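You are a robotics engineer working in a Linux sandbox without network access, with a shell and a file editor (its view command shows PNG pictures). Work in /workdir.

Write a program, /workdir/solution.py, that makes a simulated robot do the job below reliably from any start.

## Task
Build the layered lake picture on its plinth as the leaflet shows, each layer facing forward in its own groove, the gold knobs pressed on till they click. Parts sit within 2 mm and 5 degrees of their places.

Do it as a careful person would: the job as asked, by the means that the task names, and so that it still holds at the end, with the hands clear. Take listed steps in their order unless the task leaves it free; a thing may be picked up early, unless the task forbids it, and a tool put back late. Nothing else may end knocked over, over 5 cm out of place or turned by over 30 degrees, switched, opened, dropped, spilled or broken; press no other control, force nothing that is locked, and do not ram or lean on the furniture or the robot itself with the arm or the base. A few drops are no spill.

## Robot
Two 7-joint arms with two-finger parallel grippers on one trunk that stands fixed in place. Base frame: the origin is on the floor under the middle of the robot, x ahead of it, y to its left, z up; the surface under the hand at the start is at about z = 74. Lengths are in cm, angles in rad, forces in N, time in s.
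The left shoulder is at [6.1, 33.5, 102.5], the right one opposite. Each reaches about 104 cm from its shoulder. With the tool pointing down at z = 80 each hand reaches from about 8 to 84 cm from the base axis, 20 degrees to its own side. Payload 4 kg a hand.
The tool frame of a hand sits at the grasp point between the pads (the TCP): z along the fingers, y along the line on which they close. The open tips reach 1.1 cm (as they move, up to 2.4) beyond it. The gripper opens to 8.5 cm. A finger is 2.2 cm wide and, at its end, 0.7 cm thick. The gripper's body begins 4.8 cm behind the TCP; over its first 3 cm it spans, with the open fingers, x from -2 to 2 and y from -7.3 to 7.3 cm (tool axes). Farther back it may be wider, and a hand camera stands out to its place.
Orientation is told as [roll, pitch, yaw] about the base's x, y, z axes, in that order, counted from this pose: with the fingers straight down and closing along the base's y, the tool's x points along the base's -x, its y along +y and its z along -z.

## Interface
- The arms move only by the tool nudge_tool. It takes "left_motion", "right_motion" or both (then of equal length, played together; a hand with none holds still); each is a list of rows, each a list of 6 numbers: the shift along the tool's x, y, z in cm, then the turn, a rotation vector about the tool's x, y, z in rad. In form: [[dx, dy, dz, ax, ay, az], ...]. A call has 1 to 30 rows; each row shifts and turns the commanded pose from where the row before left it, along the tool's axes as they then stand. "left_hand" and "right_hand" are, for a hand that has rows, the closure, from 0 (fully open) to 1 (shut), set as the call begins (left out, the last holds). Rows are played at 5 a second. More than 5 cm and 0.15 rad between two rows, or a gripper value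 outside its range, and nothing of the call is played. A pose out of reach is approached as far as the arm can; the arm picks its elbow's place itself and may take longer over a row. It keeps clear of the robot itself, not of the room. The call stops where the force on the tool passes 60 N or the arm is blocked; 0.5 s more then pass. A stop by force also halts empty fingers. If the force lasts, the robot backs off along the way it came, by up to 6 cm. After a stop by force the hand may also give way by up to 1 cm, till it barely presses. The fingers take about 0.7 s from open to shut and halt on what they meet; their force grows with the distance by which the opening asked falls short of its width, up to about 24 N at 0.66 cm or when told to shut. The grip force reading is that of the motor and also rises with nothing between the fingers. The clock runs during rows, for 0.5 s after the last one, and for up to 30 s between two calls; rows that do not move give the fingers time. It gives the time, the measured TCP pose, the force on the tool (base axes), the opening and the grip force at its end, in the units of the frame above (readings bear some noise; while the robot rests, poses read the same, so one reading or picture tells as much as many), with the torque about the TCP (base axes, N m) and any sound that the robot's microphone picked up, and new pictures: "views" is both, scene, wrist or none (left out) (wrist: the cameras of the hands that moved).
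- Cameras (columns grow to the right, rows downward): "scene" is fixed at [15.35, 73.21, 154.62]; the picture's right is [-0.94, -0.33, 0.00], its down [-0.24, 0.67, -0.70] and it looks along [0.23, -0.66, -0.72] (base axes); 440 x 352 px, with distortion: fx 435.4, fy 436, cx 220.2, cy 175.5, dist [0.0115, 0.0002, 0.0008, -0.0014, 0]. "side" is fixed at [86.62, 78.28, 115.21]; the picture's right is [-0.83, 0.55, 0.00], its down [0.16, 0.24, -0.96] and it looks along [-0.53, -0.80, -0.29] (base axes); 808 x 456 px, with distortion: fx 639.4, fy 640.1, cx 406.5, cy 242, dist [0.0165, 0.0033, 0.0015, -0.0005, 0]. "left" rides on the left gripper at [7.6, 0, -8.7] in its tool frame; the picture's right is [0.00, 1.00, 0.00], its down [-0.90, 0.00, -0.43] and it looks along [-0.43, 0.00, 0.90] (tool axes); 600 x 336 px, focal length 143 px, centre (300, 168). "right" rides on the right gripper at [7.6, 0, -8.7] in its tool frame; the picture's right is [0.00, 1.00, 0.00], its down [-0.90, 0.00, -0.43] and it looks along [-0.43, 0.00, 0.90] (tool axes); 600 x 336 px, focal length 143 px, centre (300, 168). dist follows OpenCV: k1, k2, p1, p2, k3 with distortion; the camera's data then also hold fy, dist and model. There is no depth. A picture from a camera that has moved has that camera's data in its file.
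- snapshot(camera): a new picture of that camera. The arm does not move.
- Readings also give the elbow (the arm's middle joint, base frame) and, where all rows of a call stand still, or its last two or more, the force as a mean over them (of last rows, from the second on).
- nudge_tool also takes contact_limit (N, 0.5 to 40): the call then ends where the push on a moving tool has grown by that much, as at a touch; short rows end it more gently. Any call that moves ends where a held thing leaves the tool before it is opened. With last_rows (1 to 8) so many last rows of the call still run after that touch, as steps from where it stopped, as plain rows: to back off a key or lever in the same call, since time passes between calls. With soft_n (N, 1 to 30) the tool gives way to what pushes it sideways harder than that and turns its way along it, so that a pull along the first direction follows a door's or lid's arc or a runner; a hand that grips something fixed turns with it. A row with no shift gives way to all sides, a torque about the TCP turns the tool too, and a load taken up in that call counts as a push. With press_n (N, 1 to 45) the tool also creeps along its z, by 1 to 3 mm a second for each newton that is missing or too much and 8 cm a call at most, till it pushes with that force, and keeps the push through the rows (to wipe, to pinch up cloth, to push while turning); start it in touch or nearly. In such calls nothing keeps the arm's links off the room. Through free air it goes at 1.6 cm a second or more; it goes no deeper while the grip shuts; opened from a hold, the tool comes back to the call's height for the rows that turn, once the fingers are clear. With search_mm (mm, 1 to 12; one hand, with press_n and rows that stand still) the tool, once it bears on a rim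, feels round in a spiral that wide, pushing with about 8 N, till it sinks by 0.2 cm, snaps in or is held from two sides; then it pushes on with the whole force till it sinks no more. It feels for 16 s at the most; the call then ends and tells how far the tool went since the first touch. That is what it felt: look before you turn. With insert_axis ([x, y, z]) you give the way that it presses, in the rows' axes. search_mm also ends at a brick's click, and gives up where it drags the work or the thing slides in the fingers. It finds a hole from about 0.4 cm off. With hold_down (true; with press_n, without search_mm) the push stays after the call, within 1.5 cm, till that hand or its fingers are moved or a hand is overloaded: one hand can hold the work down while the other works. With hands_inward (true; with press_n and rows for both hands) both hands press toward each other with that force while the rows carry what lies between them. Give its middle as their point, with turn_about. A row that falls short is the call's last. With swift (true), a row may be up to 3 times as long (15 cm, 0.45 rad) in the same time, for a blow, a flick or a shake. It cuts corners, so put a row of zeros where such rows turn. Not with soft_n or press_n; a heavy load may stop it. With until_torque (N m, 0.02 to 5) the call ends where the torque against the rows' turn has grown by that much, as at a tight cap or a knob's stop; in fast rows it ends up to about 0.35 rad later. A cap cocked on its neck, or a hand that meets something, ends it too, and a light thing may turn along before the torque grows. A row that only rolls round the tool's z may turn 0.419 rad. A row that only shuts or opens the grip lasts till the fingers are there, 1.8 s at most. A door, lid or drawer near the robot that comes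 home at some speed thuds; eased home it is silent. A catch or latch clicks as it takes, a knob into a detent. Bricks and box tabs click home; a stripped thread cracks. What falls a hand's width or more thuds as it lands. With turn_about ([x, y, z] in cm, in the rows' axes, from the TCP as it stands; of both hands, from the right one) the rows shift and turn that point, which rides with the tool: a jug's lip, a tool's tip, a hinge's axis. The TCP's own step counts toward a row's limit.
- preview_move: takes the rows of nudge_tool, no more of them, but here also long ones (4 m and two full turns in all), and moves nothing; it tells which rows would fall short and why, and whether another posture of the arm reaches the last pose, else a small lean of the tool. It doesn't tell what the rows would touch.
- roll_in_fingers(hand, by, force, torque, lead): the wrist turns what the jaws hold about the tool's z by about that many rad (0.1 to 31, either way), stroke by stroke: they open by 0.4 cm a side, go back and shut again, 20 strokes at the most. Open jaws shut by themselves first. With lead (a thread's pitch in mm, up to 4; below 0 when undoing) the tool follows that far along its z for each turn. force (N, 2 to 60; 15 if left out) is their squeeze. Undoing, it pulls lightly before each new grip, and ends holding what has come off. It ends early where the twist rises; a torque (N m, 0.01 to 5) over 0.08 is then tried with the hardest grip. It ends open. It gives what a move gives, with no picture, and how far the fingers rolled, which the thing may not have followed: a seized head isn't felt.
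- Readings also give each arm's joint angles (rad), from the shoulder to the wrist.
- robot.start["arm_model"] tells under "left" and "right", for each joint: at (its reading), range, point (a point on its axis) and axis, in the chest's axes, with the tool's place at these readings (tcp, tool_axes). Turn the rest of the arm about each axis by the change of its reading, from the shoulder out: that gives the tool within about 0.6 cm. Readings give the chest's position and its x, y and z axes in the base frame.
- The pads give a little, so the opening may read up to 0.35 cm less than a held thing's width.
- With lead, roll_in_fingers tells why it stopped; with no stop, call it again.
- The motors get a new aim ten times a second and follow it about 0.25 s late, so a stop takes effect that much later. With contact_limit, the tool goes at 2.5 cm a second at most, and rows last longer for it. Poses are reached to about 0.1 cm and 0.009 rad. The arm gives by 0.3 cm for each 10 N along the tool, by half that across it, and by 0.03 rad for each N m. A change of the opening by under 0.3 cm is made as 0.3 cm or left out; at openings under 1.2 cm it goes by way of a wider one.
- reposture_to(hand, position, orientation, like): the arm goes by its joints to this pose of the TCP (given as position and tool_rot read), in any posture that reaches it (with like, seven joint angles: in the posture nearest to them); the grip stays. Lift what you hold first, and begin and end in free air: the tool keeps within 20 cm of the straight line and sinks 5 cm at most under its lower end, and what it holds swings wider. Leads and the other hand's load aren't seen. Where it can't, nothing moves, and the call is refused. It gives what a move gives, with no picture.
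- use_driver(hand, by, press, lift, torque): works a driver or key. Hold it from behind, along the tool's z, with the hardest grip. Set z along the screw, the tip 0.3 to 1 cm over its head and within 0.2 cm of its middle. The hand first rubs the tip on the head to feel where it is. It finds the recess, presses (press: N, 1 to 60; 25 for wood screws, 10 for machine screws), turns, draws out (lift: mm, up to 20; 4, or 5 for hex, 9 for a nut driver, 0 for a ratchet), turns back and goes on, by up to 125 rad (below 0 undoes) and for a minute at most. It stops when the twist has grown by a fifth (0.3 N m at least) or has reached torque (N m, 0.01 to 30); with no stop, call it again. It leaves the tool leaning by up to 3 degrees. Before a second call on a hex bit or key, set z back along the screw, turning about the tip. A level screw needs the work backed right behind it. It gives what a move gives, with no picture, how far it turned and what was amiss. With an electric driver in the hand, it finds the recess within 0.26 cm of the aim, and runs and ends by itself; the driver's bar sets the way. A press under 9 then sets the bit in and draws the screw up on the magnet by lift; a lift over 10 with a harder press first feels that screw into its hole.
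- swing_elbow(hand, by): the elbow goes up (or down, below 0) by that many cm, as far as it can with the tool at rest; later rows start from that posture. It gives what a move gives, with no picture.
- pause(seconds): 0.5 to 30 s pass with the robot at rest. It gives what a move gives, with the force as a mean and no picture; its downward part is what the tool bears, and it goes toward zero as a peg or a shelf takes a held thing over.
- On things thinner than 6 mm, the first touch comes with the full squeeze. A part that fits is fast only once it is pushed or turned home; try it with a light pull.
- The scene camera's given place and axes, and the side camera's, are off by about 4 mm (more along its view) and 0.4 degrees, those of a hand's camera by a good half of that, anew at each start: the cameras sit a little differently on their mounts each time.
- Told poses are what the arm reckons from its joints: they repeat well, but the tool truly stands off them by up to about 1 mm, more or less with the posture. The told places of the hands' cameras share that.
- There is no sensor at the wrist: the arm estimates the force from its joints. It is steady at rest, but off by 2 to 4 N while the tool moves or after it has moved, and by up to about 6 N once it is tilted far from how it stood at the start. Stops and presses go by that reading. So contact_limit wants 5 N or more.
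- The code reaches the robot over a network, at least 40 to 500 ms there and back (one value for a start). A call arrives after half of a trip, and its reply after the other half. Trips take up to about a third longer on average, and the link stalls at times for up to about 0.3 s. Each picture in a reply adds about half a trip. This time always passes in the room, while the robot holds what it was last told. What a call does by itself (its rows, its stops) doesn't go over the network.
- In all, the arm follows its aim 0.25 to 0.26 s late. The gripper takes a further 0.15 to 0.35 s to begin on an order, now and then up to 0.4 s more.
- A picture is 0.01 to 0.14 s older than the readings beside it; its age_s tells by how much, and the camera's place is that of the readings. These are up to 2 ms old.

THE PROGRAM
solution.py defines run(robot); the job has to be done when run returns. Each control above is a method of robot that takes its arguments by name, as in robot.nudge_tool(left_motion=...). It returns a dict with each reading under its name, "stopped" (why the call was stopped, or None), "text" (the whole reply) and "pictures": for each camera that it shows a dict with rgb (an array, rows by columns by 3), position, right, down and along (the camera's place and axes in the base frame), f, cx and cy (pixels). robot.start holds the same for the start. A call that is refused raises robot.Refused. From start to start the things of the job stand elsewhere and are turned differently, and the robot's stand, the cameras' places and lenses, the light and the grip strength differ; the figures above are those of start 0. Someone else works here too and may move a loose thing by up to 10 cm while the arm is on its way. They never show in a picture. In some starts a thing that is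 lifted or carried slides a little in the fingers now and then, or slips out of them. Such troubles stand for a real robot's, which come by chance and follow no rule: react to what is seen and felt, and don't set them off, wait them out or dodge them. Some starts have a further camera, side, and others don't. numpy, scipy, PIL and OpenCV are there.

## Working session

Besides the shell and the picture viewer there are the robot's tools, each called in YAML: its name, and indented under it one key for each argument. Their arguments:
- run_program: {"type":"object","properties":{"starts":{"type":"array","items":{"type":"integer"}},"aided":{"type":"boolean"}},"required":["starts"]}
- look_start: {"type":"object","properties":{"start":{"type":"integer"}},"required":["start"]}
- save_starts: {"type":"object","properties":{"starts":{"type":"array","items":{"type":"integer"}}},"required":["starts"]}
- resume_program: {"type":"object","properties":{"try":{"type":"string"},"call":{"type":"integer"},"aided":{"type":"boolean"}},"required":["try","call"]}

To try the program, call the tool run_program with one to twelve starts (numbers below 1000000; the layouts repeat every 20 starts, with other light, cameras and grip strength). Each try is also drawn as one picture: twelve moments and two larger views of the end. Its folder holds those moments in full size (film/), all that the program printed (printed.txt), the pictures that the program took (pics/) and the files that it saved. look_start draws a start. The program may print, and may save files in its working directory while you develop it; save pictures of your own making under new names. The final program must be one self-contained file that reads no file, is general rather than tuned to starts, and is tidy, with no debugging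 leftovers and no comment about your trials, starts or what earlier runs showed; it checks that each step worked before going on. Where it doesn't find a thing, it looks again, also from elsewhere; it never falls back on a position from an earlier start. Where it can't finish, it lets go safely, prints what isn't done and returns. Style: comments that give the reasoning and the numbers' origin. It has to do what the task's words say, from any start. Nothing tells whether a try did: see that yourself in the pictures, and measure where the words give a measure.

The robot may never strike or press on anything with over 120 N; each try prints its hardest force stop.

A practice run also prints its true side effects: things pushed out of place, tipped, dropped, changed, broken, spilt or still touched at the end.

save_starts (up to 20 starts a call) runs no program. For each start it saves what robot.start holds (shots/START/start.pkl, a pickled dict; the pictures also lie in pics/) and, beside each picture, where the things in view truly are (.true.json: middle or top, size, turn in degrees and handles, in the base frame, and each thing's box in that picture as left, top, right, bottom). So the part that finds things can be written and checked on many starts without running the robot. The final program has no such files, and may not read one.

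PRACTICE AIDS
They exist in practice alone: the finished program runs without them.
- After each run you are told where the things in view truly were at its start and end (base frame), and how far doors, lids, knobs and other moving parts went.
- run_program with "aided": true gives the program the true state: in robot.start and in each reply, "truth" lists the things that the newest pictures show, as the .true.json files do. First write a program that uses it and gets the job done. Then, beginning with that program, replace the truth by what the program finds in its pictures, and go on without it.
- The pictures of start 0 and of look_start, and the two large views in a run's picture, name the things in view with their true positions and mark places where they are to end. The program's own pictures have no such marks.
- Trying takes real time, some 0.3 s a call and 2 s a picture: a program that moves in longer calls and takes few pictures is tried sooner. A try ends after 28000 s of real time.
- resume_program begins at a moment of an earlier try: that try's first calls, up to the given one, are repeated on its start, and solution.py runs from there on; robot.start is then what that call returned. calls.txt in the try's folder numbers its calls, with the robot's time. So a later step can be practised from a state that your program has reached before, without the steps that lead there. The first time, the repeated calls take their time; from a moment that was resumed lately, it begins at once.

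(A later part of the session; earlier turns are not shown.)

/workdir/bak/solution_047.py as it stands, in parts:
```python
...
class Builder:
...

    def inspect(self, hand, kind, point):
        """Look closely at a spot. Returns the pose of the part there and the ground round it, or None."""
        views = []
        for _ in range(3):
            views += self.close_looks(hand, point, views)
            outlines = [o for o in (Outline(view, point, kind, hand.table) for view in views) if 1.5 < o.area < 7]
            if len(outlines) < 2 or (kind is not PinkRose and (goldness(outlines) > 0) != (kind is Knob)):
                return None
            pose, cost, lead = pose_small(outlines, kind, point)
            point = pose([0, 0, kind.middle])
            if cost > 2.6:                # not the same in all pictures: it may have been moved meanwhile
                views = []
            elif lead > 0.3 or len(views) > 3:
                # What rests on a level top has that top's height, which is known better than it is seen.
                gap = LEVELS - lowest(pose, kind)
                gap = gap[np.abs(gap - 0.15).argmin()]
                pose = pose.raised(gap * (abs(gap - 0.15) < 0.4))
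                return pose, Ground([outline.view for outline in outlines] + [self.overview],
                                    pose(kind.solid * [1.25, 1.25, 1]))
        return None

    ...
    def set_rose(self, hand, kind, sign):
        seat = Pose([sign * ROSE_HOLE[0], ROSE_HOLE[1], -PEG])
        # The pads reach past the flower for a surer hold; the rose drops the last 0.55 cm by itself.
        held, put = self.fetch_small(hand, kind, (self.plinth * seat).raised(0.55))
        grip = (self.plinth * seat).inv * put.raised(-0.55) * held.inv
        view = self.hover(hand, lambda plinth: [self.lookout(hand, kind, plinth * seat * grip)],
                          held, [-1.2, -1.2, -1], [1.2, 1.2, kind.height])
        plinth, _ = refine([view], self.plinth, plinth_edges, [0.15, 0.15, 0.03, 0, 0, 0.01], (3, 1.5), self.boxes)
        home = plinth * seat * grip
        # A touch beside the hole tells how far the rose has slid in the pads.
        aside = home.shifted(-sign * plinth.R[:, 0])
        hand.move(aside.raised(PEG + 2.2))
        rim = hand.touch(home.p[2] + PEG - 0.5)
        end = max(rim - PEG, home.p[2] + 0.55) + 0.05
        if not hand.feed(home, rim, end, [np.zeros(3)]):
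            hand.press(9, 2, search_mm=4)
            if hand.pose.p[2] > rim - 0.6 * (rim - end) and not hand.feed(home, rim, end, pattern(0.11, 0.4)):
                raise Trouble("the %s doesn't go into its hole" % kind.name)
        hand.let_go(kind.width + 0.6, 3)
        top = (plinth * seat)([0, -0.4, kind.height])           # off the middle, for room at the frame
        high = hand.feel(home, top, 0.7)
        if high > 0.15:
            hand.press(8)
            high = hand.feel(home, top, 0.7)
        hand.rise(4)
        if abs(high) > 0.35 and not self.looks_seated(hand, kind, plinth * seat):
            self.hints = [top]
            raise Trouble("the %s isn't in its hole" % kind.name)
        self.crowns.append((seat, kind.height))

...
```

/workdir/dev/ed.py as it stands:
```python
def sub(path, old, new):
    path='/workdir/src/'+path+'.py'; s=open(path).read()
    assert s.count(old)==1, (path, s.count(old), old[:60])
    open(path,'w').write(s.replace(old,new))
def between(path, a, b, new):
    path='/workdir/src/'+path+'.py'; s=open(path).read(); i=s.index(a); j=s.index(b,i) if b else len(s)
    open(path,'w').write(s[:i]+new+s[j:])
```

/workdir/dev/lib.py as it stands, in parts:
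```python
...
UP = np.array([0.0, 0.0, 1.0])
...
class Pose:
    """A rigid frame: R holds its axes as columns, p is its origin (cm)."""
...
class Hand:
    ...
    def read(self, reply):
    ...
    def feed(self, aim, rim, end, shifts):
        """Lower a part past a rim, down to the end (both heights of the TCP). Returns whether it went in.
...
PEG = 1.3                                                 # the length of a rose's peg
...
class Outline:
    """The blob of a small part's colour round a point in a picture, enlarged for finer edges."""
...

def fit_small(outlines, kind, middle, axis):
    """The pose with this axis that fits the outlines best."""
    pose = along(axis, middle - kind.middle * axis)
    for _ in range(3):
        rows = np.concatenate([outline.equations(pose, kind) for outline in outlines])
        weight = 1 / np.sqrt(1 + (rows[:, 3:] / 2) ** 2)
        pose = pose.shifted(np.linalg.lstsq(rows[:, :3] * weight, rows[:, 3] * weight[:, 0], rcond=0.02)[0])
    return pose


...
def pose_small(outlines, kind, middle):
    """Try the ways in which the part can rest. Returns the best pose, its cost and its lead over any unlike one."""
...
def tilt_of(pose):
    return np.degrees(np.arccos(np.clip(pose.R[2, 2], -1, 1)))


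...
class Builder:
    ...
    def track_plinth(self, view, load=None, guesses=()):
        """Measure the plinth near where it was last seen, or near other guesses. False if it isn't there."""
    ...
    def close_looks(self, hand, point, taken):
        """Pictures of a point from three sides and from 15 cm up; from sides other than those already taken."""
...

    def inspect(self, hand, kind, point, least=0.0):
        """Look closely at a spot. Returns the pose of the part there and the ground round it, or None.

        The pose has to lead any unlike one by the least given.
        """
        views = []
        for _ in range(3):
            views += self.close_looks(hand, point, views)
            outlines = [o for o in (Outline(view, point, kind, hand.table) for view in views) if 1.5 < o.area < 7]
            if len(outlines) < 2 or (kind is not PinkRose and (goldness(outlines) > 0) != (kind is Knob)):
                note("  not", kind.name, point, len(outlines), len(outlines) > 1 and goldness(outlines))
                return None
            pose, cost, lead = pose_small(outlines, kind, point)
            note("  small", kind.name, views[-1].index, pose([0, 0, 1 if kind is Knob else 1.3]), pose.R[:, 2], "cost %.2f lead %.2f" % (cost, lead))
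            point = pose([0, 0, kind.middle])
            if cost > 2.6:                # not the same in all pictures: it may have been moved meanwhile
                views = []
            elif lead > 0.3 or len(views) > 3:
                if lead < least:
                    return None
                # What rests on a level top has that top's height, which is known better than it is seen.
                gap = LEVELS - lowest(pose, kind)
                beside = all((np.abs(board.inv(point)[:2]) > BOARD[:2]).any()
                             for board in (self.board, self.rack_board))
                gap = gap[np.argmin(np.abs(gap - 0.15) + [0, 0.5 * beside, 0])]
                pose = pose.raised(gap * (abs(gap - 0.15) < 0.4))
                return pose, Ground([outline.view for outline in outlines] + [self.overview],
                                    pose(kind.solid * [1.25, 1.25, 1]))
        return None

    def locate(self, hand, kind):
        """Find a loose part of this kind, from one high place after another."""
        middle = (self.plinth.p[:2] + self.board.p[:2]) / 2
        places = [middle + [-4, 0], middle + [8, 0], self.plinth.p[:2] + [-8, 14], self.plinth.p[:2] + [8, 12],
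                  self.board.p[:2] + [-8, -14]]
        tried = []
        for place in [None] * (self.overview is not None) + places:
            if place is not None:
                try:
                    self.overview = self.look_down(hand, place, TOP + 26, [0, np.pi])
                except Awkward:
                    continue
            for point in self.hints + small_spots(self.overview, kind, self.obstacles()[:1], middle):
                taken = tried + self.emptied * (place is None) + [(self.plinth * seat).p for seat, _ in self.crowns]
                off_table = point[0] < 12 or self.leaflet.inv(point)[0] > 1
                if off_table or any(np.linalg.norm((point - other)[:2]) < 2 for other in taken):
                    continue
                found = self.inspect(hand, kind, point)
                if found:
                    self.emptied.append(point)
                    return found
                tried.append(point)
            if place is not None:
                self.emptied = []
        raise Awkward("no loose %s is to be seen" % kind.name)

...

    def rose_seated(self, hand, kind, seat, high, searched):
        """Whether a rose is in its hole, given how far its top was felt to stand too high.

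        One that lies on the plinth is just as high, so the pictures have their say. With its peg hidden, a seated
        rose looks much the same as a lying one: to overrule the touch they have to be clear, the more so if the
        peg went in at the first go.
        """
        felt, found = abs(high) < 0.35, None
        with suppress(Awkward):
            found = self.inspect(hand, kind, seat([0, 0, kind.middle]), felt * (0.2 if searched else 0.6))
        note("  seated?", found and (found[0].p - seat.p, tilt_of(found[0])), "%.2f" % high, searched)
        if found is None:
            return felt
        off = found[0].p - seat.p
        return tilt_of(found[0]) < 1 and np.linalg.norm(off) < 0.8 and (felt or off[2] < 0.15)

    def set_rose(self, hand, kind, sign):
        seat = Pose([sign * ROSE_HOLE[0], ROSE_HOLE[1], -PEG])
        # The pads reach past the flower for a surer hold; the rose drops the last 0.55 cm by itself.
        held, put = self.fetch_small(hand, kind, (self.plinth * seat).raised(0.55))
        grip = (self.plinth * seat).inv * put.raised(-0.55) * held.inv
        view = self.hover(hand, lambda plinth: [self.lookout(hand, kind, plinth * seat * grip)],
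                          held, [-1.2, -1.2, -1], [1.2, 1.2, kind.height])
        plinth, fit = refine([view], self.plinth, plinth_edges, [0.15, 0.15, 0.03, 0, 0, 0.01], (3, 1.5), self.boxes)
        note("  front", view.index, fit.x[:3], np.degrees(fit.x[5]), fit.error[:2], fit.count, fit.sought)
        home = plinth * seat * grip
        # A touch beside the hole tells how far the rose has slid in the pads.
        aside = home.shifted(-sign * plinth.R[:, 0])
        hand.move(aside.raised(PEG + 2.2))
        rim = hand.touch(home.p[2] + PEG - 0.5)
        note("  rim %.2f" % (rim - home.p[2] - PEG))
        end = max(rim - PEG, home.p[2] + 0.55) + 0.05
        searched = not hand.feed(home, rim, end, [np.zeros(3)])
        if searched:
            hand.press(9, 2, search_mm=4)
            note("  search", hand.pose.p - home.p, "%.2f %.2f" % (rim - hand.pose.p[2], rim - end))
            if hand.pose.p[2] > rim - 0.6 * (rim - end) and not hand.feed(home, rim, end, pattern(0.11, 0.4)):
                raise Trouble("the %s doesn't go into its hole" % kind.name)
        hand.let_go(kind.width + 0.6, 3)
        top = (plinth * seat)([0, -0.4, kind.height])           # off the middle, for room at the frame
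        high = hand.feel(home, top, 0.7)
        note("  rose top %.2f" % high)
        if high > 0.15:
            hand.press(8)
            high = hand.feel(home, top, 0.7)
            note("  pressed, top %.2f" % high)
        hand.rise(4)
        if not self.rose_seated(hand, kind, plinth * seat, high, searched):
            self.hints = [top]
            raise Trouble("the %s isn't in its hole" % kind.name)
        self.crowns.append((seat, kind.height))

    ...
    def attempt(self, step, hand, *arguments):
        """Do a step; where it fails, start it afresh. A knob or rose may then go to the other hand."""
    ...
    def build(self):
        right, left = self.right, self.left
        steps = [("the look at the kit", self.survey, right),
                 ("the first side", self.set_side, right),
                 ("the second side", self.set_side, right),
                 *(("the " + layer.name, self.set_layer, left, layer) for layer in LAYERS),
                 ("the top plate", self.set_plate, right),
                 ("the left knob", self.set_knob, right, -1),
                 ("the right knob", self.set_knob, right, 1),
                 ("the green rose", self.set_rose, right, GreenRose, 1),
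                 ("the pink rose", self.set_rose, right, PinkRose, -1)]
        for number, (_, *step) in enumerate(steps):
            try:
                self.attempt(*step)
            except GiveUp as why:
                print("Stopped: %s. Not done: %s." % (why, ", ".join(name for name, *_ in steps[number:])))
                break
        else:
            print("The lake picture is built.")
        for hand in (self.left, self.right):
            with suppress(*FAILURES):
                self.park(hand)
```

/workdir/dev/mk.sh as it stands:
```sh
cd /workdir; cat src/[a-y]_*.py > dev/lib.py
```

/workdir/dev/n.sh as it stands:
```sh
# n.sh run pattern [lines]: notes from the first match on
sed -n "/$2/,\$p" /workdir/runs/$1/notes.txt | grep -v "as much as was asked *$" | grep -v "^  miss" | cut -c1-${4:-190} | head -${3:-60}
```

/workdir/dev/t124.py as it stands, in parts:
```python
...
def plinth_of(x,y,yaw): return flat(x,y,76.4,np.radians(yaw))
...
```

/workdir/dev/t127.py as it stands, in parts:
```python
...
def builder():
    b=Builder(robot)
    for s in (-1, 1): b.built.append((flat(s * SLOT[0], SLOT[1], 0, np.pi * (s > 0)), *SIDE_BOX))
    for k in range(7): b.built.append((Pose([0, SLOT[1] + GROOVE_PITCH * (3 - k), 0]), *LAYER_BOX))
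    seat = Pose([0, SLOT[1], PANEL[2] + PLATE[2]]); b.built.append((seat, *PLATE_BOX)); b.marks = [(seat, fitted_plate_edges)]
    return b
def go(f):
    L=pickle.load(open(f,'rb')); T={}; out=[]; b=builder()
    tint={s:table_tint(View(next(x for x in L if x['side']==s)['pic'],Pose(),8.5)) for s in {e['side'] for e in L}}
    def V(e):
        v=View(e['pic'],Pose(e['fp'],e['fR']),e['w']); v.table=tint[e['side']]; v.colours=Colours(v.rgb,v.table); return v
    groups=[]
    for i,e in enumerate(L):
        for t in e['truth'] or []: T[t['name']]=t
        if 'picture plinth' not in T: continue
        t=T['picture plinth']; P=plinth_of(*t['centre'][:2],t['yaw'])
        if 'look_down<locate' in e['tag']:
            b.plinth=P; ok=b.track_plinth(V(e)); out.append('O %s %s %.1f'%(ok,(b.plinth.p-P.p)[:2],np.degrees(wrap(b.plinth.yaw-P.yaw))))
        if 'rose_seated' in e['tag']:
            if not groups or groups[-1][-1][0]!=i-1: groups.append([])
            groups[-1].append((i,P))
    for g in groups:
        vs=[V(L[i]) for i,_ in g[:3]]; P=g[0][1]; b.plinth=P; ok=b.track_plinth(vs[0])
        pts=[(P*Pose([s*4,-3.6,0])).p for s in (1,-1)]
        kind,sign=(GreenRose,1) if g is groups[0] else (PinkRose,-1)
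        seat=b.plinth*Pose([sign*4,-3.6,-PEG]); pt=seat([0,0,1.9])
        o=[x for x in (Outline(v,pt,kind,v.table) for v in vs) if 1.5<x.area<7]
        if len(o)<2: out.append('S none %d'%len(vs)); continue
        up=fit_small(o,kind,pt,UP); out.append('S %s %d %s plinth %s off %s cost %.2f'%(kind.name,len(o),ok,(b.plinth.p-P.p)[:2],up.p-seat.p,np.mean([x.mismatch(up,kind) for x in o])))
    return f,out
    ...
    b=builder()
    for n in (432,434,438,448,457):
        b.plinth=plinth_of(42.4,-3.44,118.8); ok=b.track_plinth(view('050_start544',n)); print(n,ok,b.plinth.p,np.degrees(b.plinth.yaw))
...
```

```bash
cd /workdir; python3 - <<'E'
s=open('dev/t127.py').read()
s=s.replace("        if 'look_down<locate' in e['tag']:","        if False:")
s=s.replace("""        if 'rose_seated' in e['tag']:
            if not groups or groups[-1][-1][0]!=i-1: groups.append([])
            groups[-1].append((i,P))""","""        if 'hover' in e['tag'] and 'rose' in e['tag']: groups.append([]); last=i
        elif groups and i==last+1 and 'close_looks' in e['tag']:
            groups[-1].append((i,P)); last=i""")
s=s.replace("    for g in groups:\n","    groups=[g for g in groups if g]\n    for g in groups:\n")
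s=s.replace("        kind,sign=(GreenRose,1) if g is groups[0] else (PinkRose,-1)","        kind,sign=(GreenRose,1) if g is groups[0] else (PinkRose,-1); b0=b.plinth")
s=s.replace("for n in (432,434,438,448,457)","for n in ()")
s=s.replace("up=fit_small(o,kind,pt,UP); out.append(","up=fit_small(o,kind,pt,UP); best,c,lead=pose_small(o,kind,pt); out.append('best %.0f %.2f lead %.2f'%(tilt_of(best),c,lead)); out.append(")
open('dev/t128.py','w').write(s)
E
timeout 170 python3 dev/t128.py
```

```text
048_start514 best 0 1.34 lead 0.46 | S green rose 2 True plinth [ 0.04 -0.18] off [-0.08  0.14 -0.15] cost 1.34 | best 0 1.42 lead 0.58 | S pink rose 3 True plinth [ 0.16 -0.04] off [ 0.07 -0.21 -0.43] cost 1.42
048_start515 
048_start518 best 0 1.22 lead 0.84 | S green rose 2 True plinth [ 0.08 -0.1 ] off [ 0.03  0.08 -0.16] cost 1.22 | best 0 1.69 lead 0.33 | S pink rose 3 True plinth [-0.24  0.06] off [ 0.29 -0.11 -0.03] cost 1.69
048_start524 best 0 1.13 lead 0.30 | S green rose 2 True plinth [ 0.02 -0.1 ] off [-0.14 -0.05 -0.08] cost 1.13 | S none 2
048_start526 best 0 1.18 lead 0.74 | S green rose 2 True plinth [-0.08 -0.24] off [ 0.03  0.12 -0.25] cost 1.18 | best 0 1.42 lead 0.53 | S pink rose 2 True plinth [ 0.14 -0.18] off [-0.08  0.01 -0.11] cost 1.42
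048_start527 best 0 1.21 lead 0.73 | S green rose 2 True plinth [ 0.19 -0.05] off [-0.08  0.04 -0.13] cost 1.21 | best 62 2.01 lead 0.07 | S pink rose 3 True plinth [0.41 0.06] off [-0.17 -0.04 -0.07] cost 2.08
048_start528 best 0 1.14 lead 0.54 | S green rose 2 True plinth [ 0.05 -0.05] off [ 0.1   0.03 -0.17] cost 1.14 | best 0 1.48 lead 0.41 | S pink rose 2 True plinth [ 0.04 -0.11] off [-0.01  0.11 -0.01] cost 1.48
048_start529 best 0 1.37 lead 0.44 | S green rose 2 True plinth [ 0.02 -0.1 ] off [-0.04  0.09 -0.15] cost 1.37 | best 0 1.53 lead 0.31 | S pink rose 3 True plinth [-0.07 -0.06] off [-0.03  0.09 -0.21] cost 1.53
048_start530 best 0 1.23 lead 0.55 | S green rose 2 True plinth [-0.02  0.11] off [ 0.04 -0.04 -0.08] cost 1.23 | best 0 1.85 lead 0.07 | S pink rose 3 True plinth [-0.05  0.1 ] off [ 0.07 -0.02  0.06] cost 1.74 | best 0 1.58 lead 0.30 | S pink rose 3 True plinth [-0.04 -0.33] off [ 0.09  0.35 -0.02] cost 1.58 | best 0 1.72 lead 0.17 | S pink rose 3 True plinth [-0.05  0.08] off [ 0.05 -0.07  0.  ] cost 1.71
048_start531 best 0 1.17 lead 0.81 | S green rose 2 True plinth [-0.09  0.04] off [-0.01  0.06 -0.07] cost 1.17 | best 0 1.28 lead 0.24 | S pink rose 2 True plinth [0.02 0.14] off [-0.11  0.05 -0.1 ] cost 1.28
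048_start532 
048_start533 best 0 1.28 lead 0.72 | S green rose 2 True plinth [ 0.01 -0.08] off [ 0.08 -0.03 -0.17] cost 1.28 | best 0 1.29 lead 0.61 | S pink rose 2 True plinth [-0.04 -0.05] off [-0.06  0.07 -0.18] cost 1.29
049_start515 best 0 1.30 lead 0.70 | S green rose 2 True plinth [-0.05  0.04] off [ 0.09 -0.27 -0.11] cost 1.30 | best 0 1.38 lead 0.51 | S pink rose 2 True plinth [ 0.14 -0.11] off [-0.09 -0.01 -0.1 ] cost 1.38
049_start530 best 0 1.29 lead 0.52 | S green rose 2 True plinth [0.07 0.02] off [ 0.05  0.17 -0.07] cost 1.29 | best 0 1.83 lead 0.06 | S pink rose 3 True plinth [-0.02 -0.08] off [-0.    0.22  0.08] cost 1.68
049_start532 best 0 1.21 lead 0.54 | S green rose 2 True plinth [0.03 0.05] off [-0.   -0.01 -0.15] cost 1.21 | best 0 1.56 lead 0.34 | S pink rose 2 True plinth [0.01 0.  ] off [ 0.02 -0.09 -0.08] cost 1.56
049_start535 best 0 1.37 lead 0.60 | S green rose 2 True plinth [-0.17  0.06] off [ 0.13 -0.2  -0.1 ] cost 1.37 | best 0 1.38 lead 0.53 | S pink rose 2 True plinth [-0.   -0.01] off [-0.02 -0.02 -0.08] cost 1.38
```

```bash
cd /workdir; cat > /tmp/ed1.py <<'E'
exec(open('/workdir/dev/ed.py').read())
import glob
f=glob.glob('/workdir/src/o_small*')[0]; s=open(f).read()
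a=s.index('    def rose_seated('); b=s.index('    def set_rose(')
s=s[:a]+'''    def rose_seated(self, hand, kind, seat, high):
        """Whether a rose is in its hole, given how far its top was felt to stand too high.

        One that lies on the plinth feels just as high, and with its peg hidden a seated one has much the same
        outline. But the middle of a lying flower is 0.5 cm higher, and is over the hole only by chance.
        """
        felt, views = abs(high) < 0.35, []
        for aside, above in ((0.5, 0.2), (0.7, 0.28)):          # more pictures allow wider limits
            with suppress(Awkward):
                more = self.close_looks(hand, (self.plinth * seat)([0, 0, kind.middle]), views)
                for view in more[:1]:
                    self.track_plinth(view)                     # a search for the hole may have dragged it
                views += more
            home = self.plinth * seat
            middle = home([0, 0, kind.middle])
            outlines = whole_outlines(views, middle, kind, hand.table)
            if len(outlines) > 1:
                off = fit_small(outlines, kind, middle, UP).p - home.p
                note("  seated?", off, "%.2f" % high)
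                # One that stands on its head is told by the touch: its peg is 1.3 cm too high.
                if np.hypot(*off[:2]) < aside and off[2] < (above if felt else 0.15) and high < 0.7:
                    return True
        return felt and len(outlines) < 2

'''+s[b:]
def rep(old,new):
    global s
    assert s.count(old)==1,(old,s.count(old)); s=s.replace(old,new)
rep('''        searched = not hand.feed(home, rim, end, [np.zeros(3)])
        if searched:
''','''        if not hand.feed(home, rim, end, [np.zeros(3)]):
''')
rep("self.rose_seated(hand, kind, plinth * seat, high, searched)","self.rose_seated(hand, kind, seat, high)")
rep('''    def inspect(self, hand, kind, point, least=0.0):
        """Look closely at a spot. Returns the pose of the part there and the ground round it, or None.

        The pose has to lead any unlike one by the least given.
        """
''','''    def inspect(self, hand, kind, point):
        """Look closely at a spot. Returns the pose of the part there and the ground round it, or None."""
''')
rep('''                if lead < least:
                    return None
''','')
rep("outlines = [o for o in (Outline(view, point, kind, hand.table) for view in views) if 1.5 < o.area < 7]","outlines = whole_outlines(views, point, kind, hand.table)")
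rep('''                except Awkward:
                    continue
            for point in self.hints''','''                except Awkward:
                    continue
                self.track_plinth(self.overview)
            for point in self.hints''')
rep('''        for number, (_, *step) in enumerate(steps):
            try:
                self.attempt(*step)
            except GiveUp as why:
                print("Stopped: %s. Not done: %s." % (why, ", ".join(name for name, *_ in steps[number:])))
                break
        else:
            print("The lake picture is built.")
''','''        undone = [name for name, *_ in steps]
        for name, step, *arguments in steps:
            try:
                self.attempt(step, *arguments)
                undone.remove(name)
            except GiveUp as why:
                print("Gave up on %s: %s." % (name, why))
                if step != self.set_rose:       # every step but a rose's is needed for the next
                    break
        print("Not done: %s." % ", ".join(undone) if undone else "The lake picture is built.")
''')
open(f,'w').write(s)
f=glob.glob('/workdir/src/f_small*')[0]; s=open(f).read()
rep('''def fit_small(''','''def whole_outlines(views, point, kind, table):
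    """The outlines round a point that are of a small part's size, some 4 square cm."""
    return [outline for outline in (Outline(view, point, kind, table) for view in views) if 1.5 < outline.area < 7]


def fit_small(''')
open(f,'w').write(s)
E
python3 /tmp/ed1.py; sh dev/mk.sh; cat > dev/t129.py <<'E'
exec(open('/workdir/dev/t127.py').read().split("def go(")[0])
def note(*a):
    if 'seated' in a[0]: print('   ',*a)
for run,sets,kind,pl,sign,high in (('050_start543',[[376,378],[380,382]],GreenRose,(38.4,2.4,68),1,0),('050_start543',[[376,378],[380,382]],GreenRose,(38.4,2.4,68),1,-.5),
    ('050_start544',[[432,434],[440,442,444]],PinkRose,(42.4,-3.44,118.8),-1,-.7),('050_start544',[[432,434],[440,442,444]],PinkRose,(42.4,-3.44,118.8),-1,0),
    ('050_start544',[[393,395],[397,399]],GreenRose,(42.4,-3.44,118.8),1,0),('050_start544',[[],[]],GreenRose,(42.4,-3.44,118.8),1,0)):
    b=builder(); b.plinth=plinth_of(*pl); it=iter(sets); b.close_looks=lambda *a:[view(run,n) for n in next(it)]
    b.right.table=view(run,376 if '543' in run else 432).table
    print(run,kind.name,high,b.rose_seated(b.right,kind,Pose([sign*4,-3.6,-PEG]),high))
E
python3 dev/t129.py; for r in runs/04[89]_start*; do sh dev/n.sh ${r#runs/} "." 3000 120 | grep "rose top\|pressed, top\|search" | tr '\n' ';'; echo; done; grep -n "def cue" -A10 src/*
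```

```text
      seated? [0.   0.04 0.08] 0.00
050_start543 green rose 0 True
      seated? [0.   0.04 0.08] -0.50
050_start543 green rose -0.5 True
      seated? [ 1.55  0.4  -3.09] -0.70
050_start544 pink rose -0.7 False
      seated? [ 1.55  0.4  -3.09] 0.00
050_start544 pink rose 0 True
      seated? [ 0.01 -0.08 -0.14] 0.00
050_start544 green rose 0 True
050_start544 green rose 0 True
  search [-0.    0.04  0.51] 0.87 0.78;  rose top 0.09;  rose top 0.05;

  rose top 0.04;  search [ 0.09 -0.15  0.15] 1.28 0.83;  rose top 0.09;
  rose top -0.03;  rose top 0.01;
  rose top 0.06;  search [ 0.15 -0.05  0.54] 0.77 0.71;  rose top 0.14;
  rose top 0.11;  rose top 0.03;
  rose top 0.03;  search [-0.04 -0.    0.42] 0.87 0.69;  rose top 0.02;
  search [0.2  0.1  0.48] 0.84 0.72;  rose top 0.10;  rose top 0.07;
  rose top 0.00;  rose top 0.12;  rose top 0.04;  rose top 0.03;
  search [-0.11 -0.09  0.38] 0.90 0.68;  rose top -0.03;  rose top 0.04;

  search [ 0.03 -0.13  0.63] 0.72 0.75;  rose top 0.18;  pressed, top 0.17;  rose top 0.14;
  search [0.35 0.13 0.47] 0.86 0.73;  rose top 0.10;  search [-0.35  0.06  0.38] 0.93 0.71;  rose top 0.01;
  rose top 0.00;  search [-0.22  0.52  0.45] 0.99 0.84;  rose top 0.12;
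  rose top 0.00;  rose top 0.01;
  rose top 0.07;  rose top 0.11;
src/g_fallen.py:152:    def cue(self, view):
src/g_fallen.py-153-        """Its own colour, so that a bar's inner edge isn't taken for the outer one."""
src/g_fallen.py-154-        return lambda rgb: -self.unlike(tint(rgb) - view.colours.base)
src/g_fallen.py-155-
src/g_fallen.py-156-    def mask(self, colours):
src/g_fallen.py-157-        if self.hues:
src/g_fallen.py-158-            return colours.dyed(*self.hues, 0.27)
src/g_fallen.py-159-        # Grey, and darker than what lies either side of it; a shadow is wider.
src/g_fallen.py-160-        return ((colours.strength < 0.2)
src/g_fallen.py-161-                & (colours.light < np.minimum(ndimage.grey_closing(colours.light, 35) - 0.35, -0.3)))
src/g_fallen.py-162-
--
src/g_fallen.py:211:    def cue(self, view):
src/g_fallen.py-212-        return lambda rgb: 3 * woodness(rgb)
src/g_fallen.py-213-
src/g_fallen.py-214-    def faced(self, pose, *_):
src/g_fallen.py-215-        return pose if pose.R[2, 2] > 0 else self.flipped(pose, X)
src/g_fallen.py-216-
src/g_fallen.py-217-    @staticmethod
src/g_fallen.py-218-    def others(_):
src/g_fallen.py-219-        """By its faces, at an end or at a long bar."""
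src/g_fallen.py-220-        (x, y, t), slants = PLATE, (0, -0.5, 0.5, -0.9, 0.9)
src/g_fallen.py-221-        rims = [(np.array([s * x, 0, -t / 2]), -s * X) for s in (-1, 1)]
```

```bash
cd /workdir; python3 - <<'E'
exec(open('/workdir/dev/ed.py').read())
sub('o_small',"felt, views = abs(high) < 0.35, []","felt, seen, views = abs(high) < 0.35, False, []")
sub('o_small',"                off = fit_small(outlines, kind, middle, UP).p - home.p\n","                seen, off = True, fit_small(outlines, kind, middle, UP).p - home.p\n")
sub('o_small',"return felt and len(outlines) < 2","return felt and not seen")
E
sh dev/mk.sh; python3 dev/t129.py | grep -v seated; python3 dev/fin.py; python3 dev/lint.py dev/final.py; cp dev/final.py solution.py; cp solution.py bak/solution_051.py; cp -r src bak/src_051; diff bak/solution_050.py solution.py; python3 -c "import solution"
```

```text
050_start543 green rose 0 True
050_start543 green rose -0.5 True
050_start544 pink rose -0.7 False
050_start544 pink rose 0 False
050_start544 green rose 0 True
050_start544 green rose 0 True
2834 lines; long: []
never used: ['run']
unused in cue {'view'}
1140a1141,1145
> def whole_outlines(views, point, kind, table):
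>     """The outlines round a point that are of a small part's size, some 4 square cm."""
>     return [outline for outline in (Outline(view, point, kind, table) for view in views) if 1.5 < outline.area < 7]
> 
> 
2386,2390c2391,2392
<     def inspect(self, hand, kind, point, least=0.0):
<         """Look closely at a spot. Returns the pose of the part there and the ground round it, or None.
< 
<         The pose has to lead any unlike one by the least given.
<         """
---
>     def inspect(self, hand, kind, point):
>         """Look closely at a spot. Returns the pose of the part there and the ground round it, or None."""
2394c2396
<             outlines = [o for o in (Outline(view, point, kind, hand.table) for view in views) if 1.5 < o.area < 7]
---
>             outlines = whole_outlines(views, point, kind, hand.table)
2402,2403d2403
<                 if lead < least:
<                     return None
2425a2426
>                 self.track_plinth(self.overview)
2710c2711
<     def rose_seated(self, hand, kind, seat, high, searched):
---
>     def rose_seated(self, hand, kind, seat, high):
2713,2715c2714,2715
<         One that lies on the plinth is just as high, so the pictures have their say. With its peg hidden, a seated
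<         rose looks much the same as a lying one: to overrule the touch they have to be clear, the more so if the
<         peg went in at the first go.
---
>         One that lies on the plinth feels just as high, and with its peg hidden a seated one has much the same
>         outline. But the middle of a lying flower is 0.5 cm higher, and is over the hole only by chance.
2717,2723c2717,2732
<         felt, found = abs(high) < 0.35, None
<         with suppress(Awkward):
<             found = self.inspect(hand, kind, seat([0, 0, kind.middle]), felt * (0.2 if searched else 0.6))
<         if found is None:
<             return felt
<         off = found[0].p - seat.p
<         return tilt_of(found[0]) < 1 and np.linalg.norm(off) < 0.8 and (felt or off[2] < 0.15)
---
>         felt, seen, views = abs(high) < 0.35, False, []
>         for aside, above in ((0.5, 0.2), (0.7, 0.28)):          # more pictures allow wider limits
>             with suppress(Awkward):
>                 more = self.close_looks(hand, (self.plinth * seat)([0, 0, kind.middle]), views)
>                 for view in more[:1]:
>                     self.track_plinth(view)                     # a search for the hole may have dragged it
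>                 views += more
>             home = self.plinth * seat
>             middle = home([0, 0, kind.middle])
>             outlines = whole_outlines(views, middle, kind, hand.table)
>             if len(outlines) > 1:
>                 seen, off = True, fit_small(outlines, kind, middle, UP).p - home.p
>                 # One that stands on its head is told by the touch: its peg is 1.3 cm too high.
>                 if np.hypot(*off[:2]) < aside and off[2] < (above if felt else 0.15) and high < 0.7:
>                     return True
>         return felt and not seen
2739,2740c2748
<         searched = not hand.feed(home, rim, end, [np.zeros(3)])
<         if searched:
---
>         if not hand.feed(home, rim, end, [np.zeros(3)]):
2751c2759
<         if not self.rose_seated(hand, kind, plinth * seat, high, searched):
---
>         if not self.rose_seated(hand, kind, seat, high):
2809c2817,2818
<         for number, (_, *step) in enumerate(steps):
---
>         undone = [name for name, *_ in steps]
>         for name, step, *arguments in steps:
2811c2820,2821
<                 self.attempt(*step)
---
>                 self.attempt(step, *arguments)
>                 undone.remove(name)
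2813,2816c2823,2826
<                 print("Stopped: %s. Not done: %s." % (why, ", ".join(name for name, *_ in steps[number:])))
<                 break
<         else:
<             print("The lake picture is built.")
---
>                 print("Gave up on %s: %s." % (name, why))
>                 if step != self.set_rose:       # every step but a rose's is needed for the next
>                     break
>         print("Not done: %s." % ", ".join(undone) if undone else "The lake picture is built.")
```

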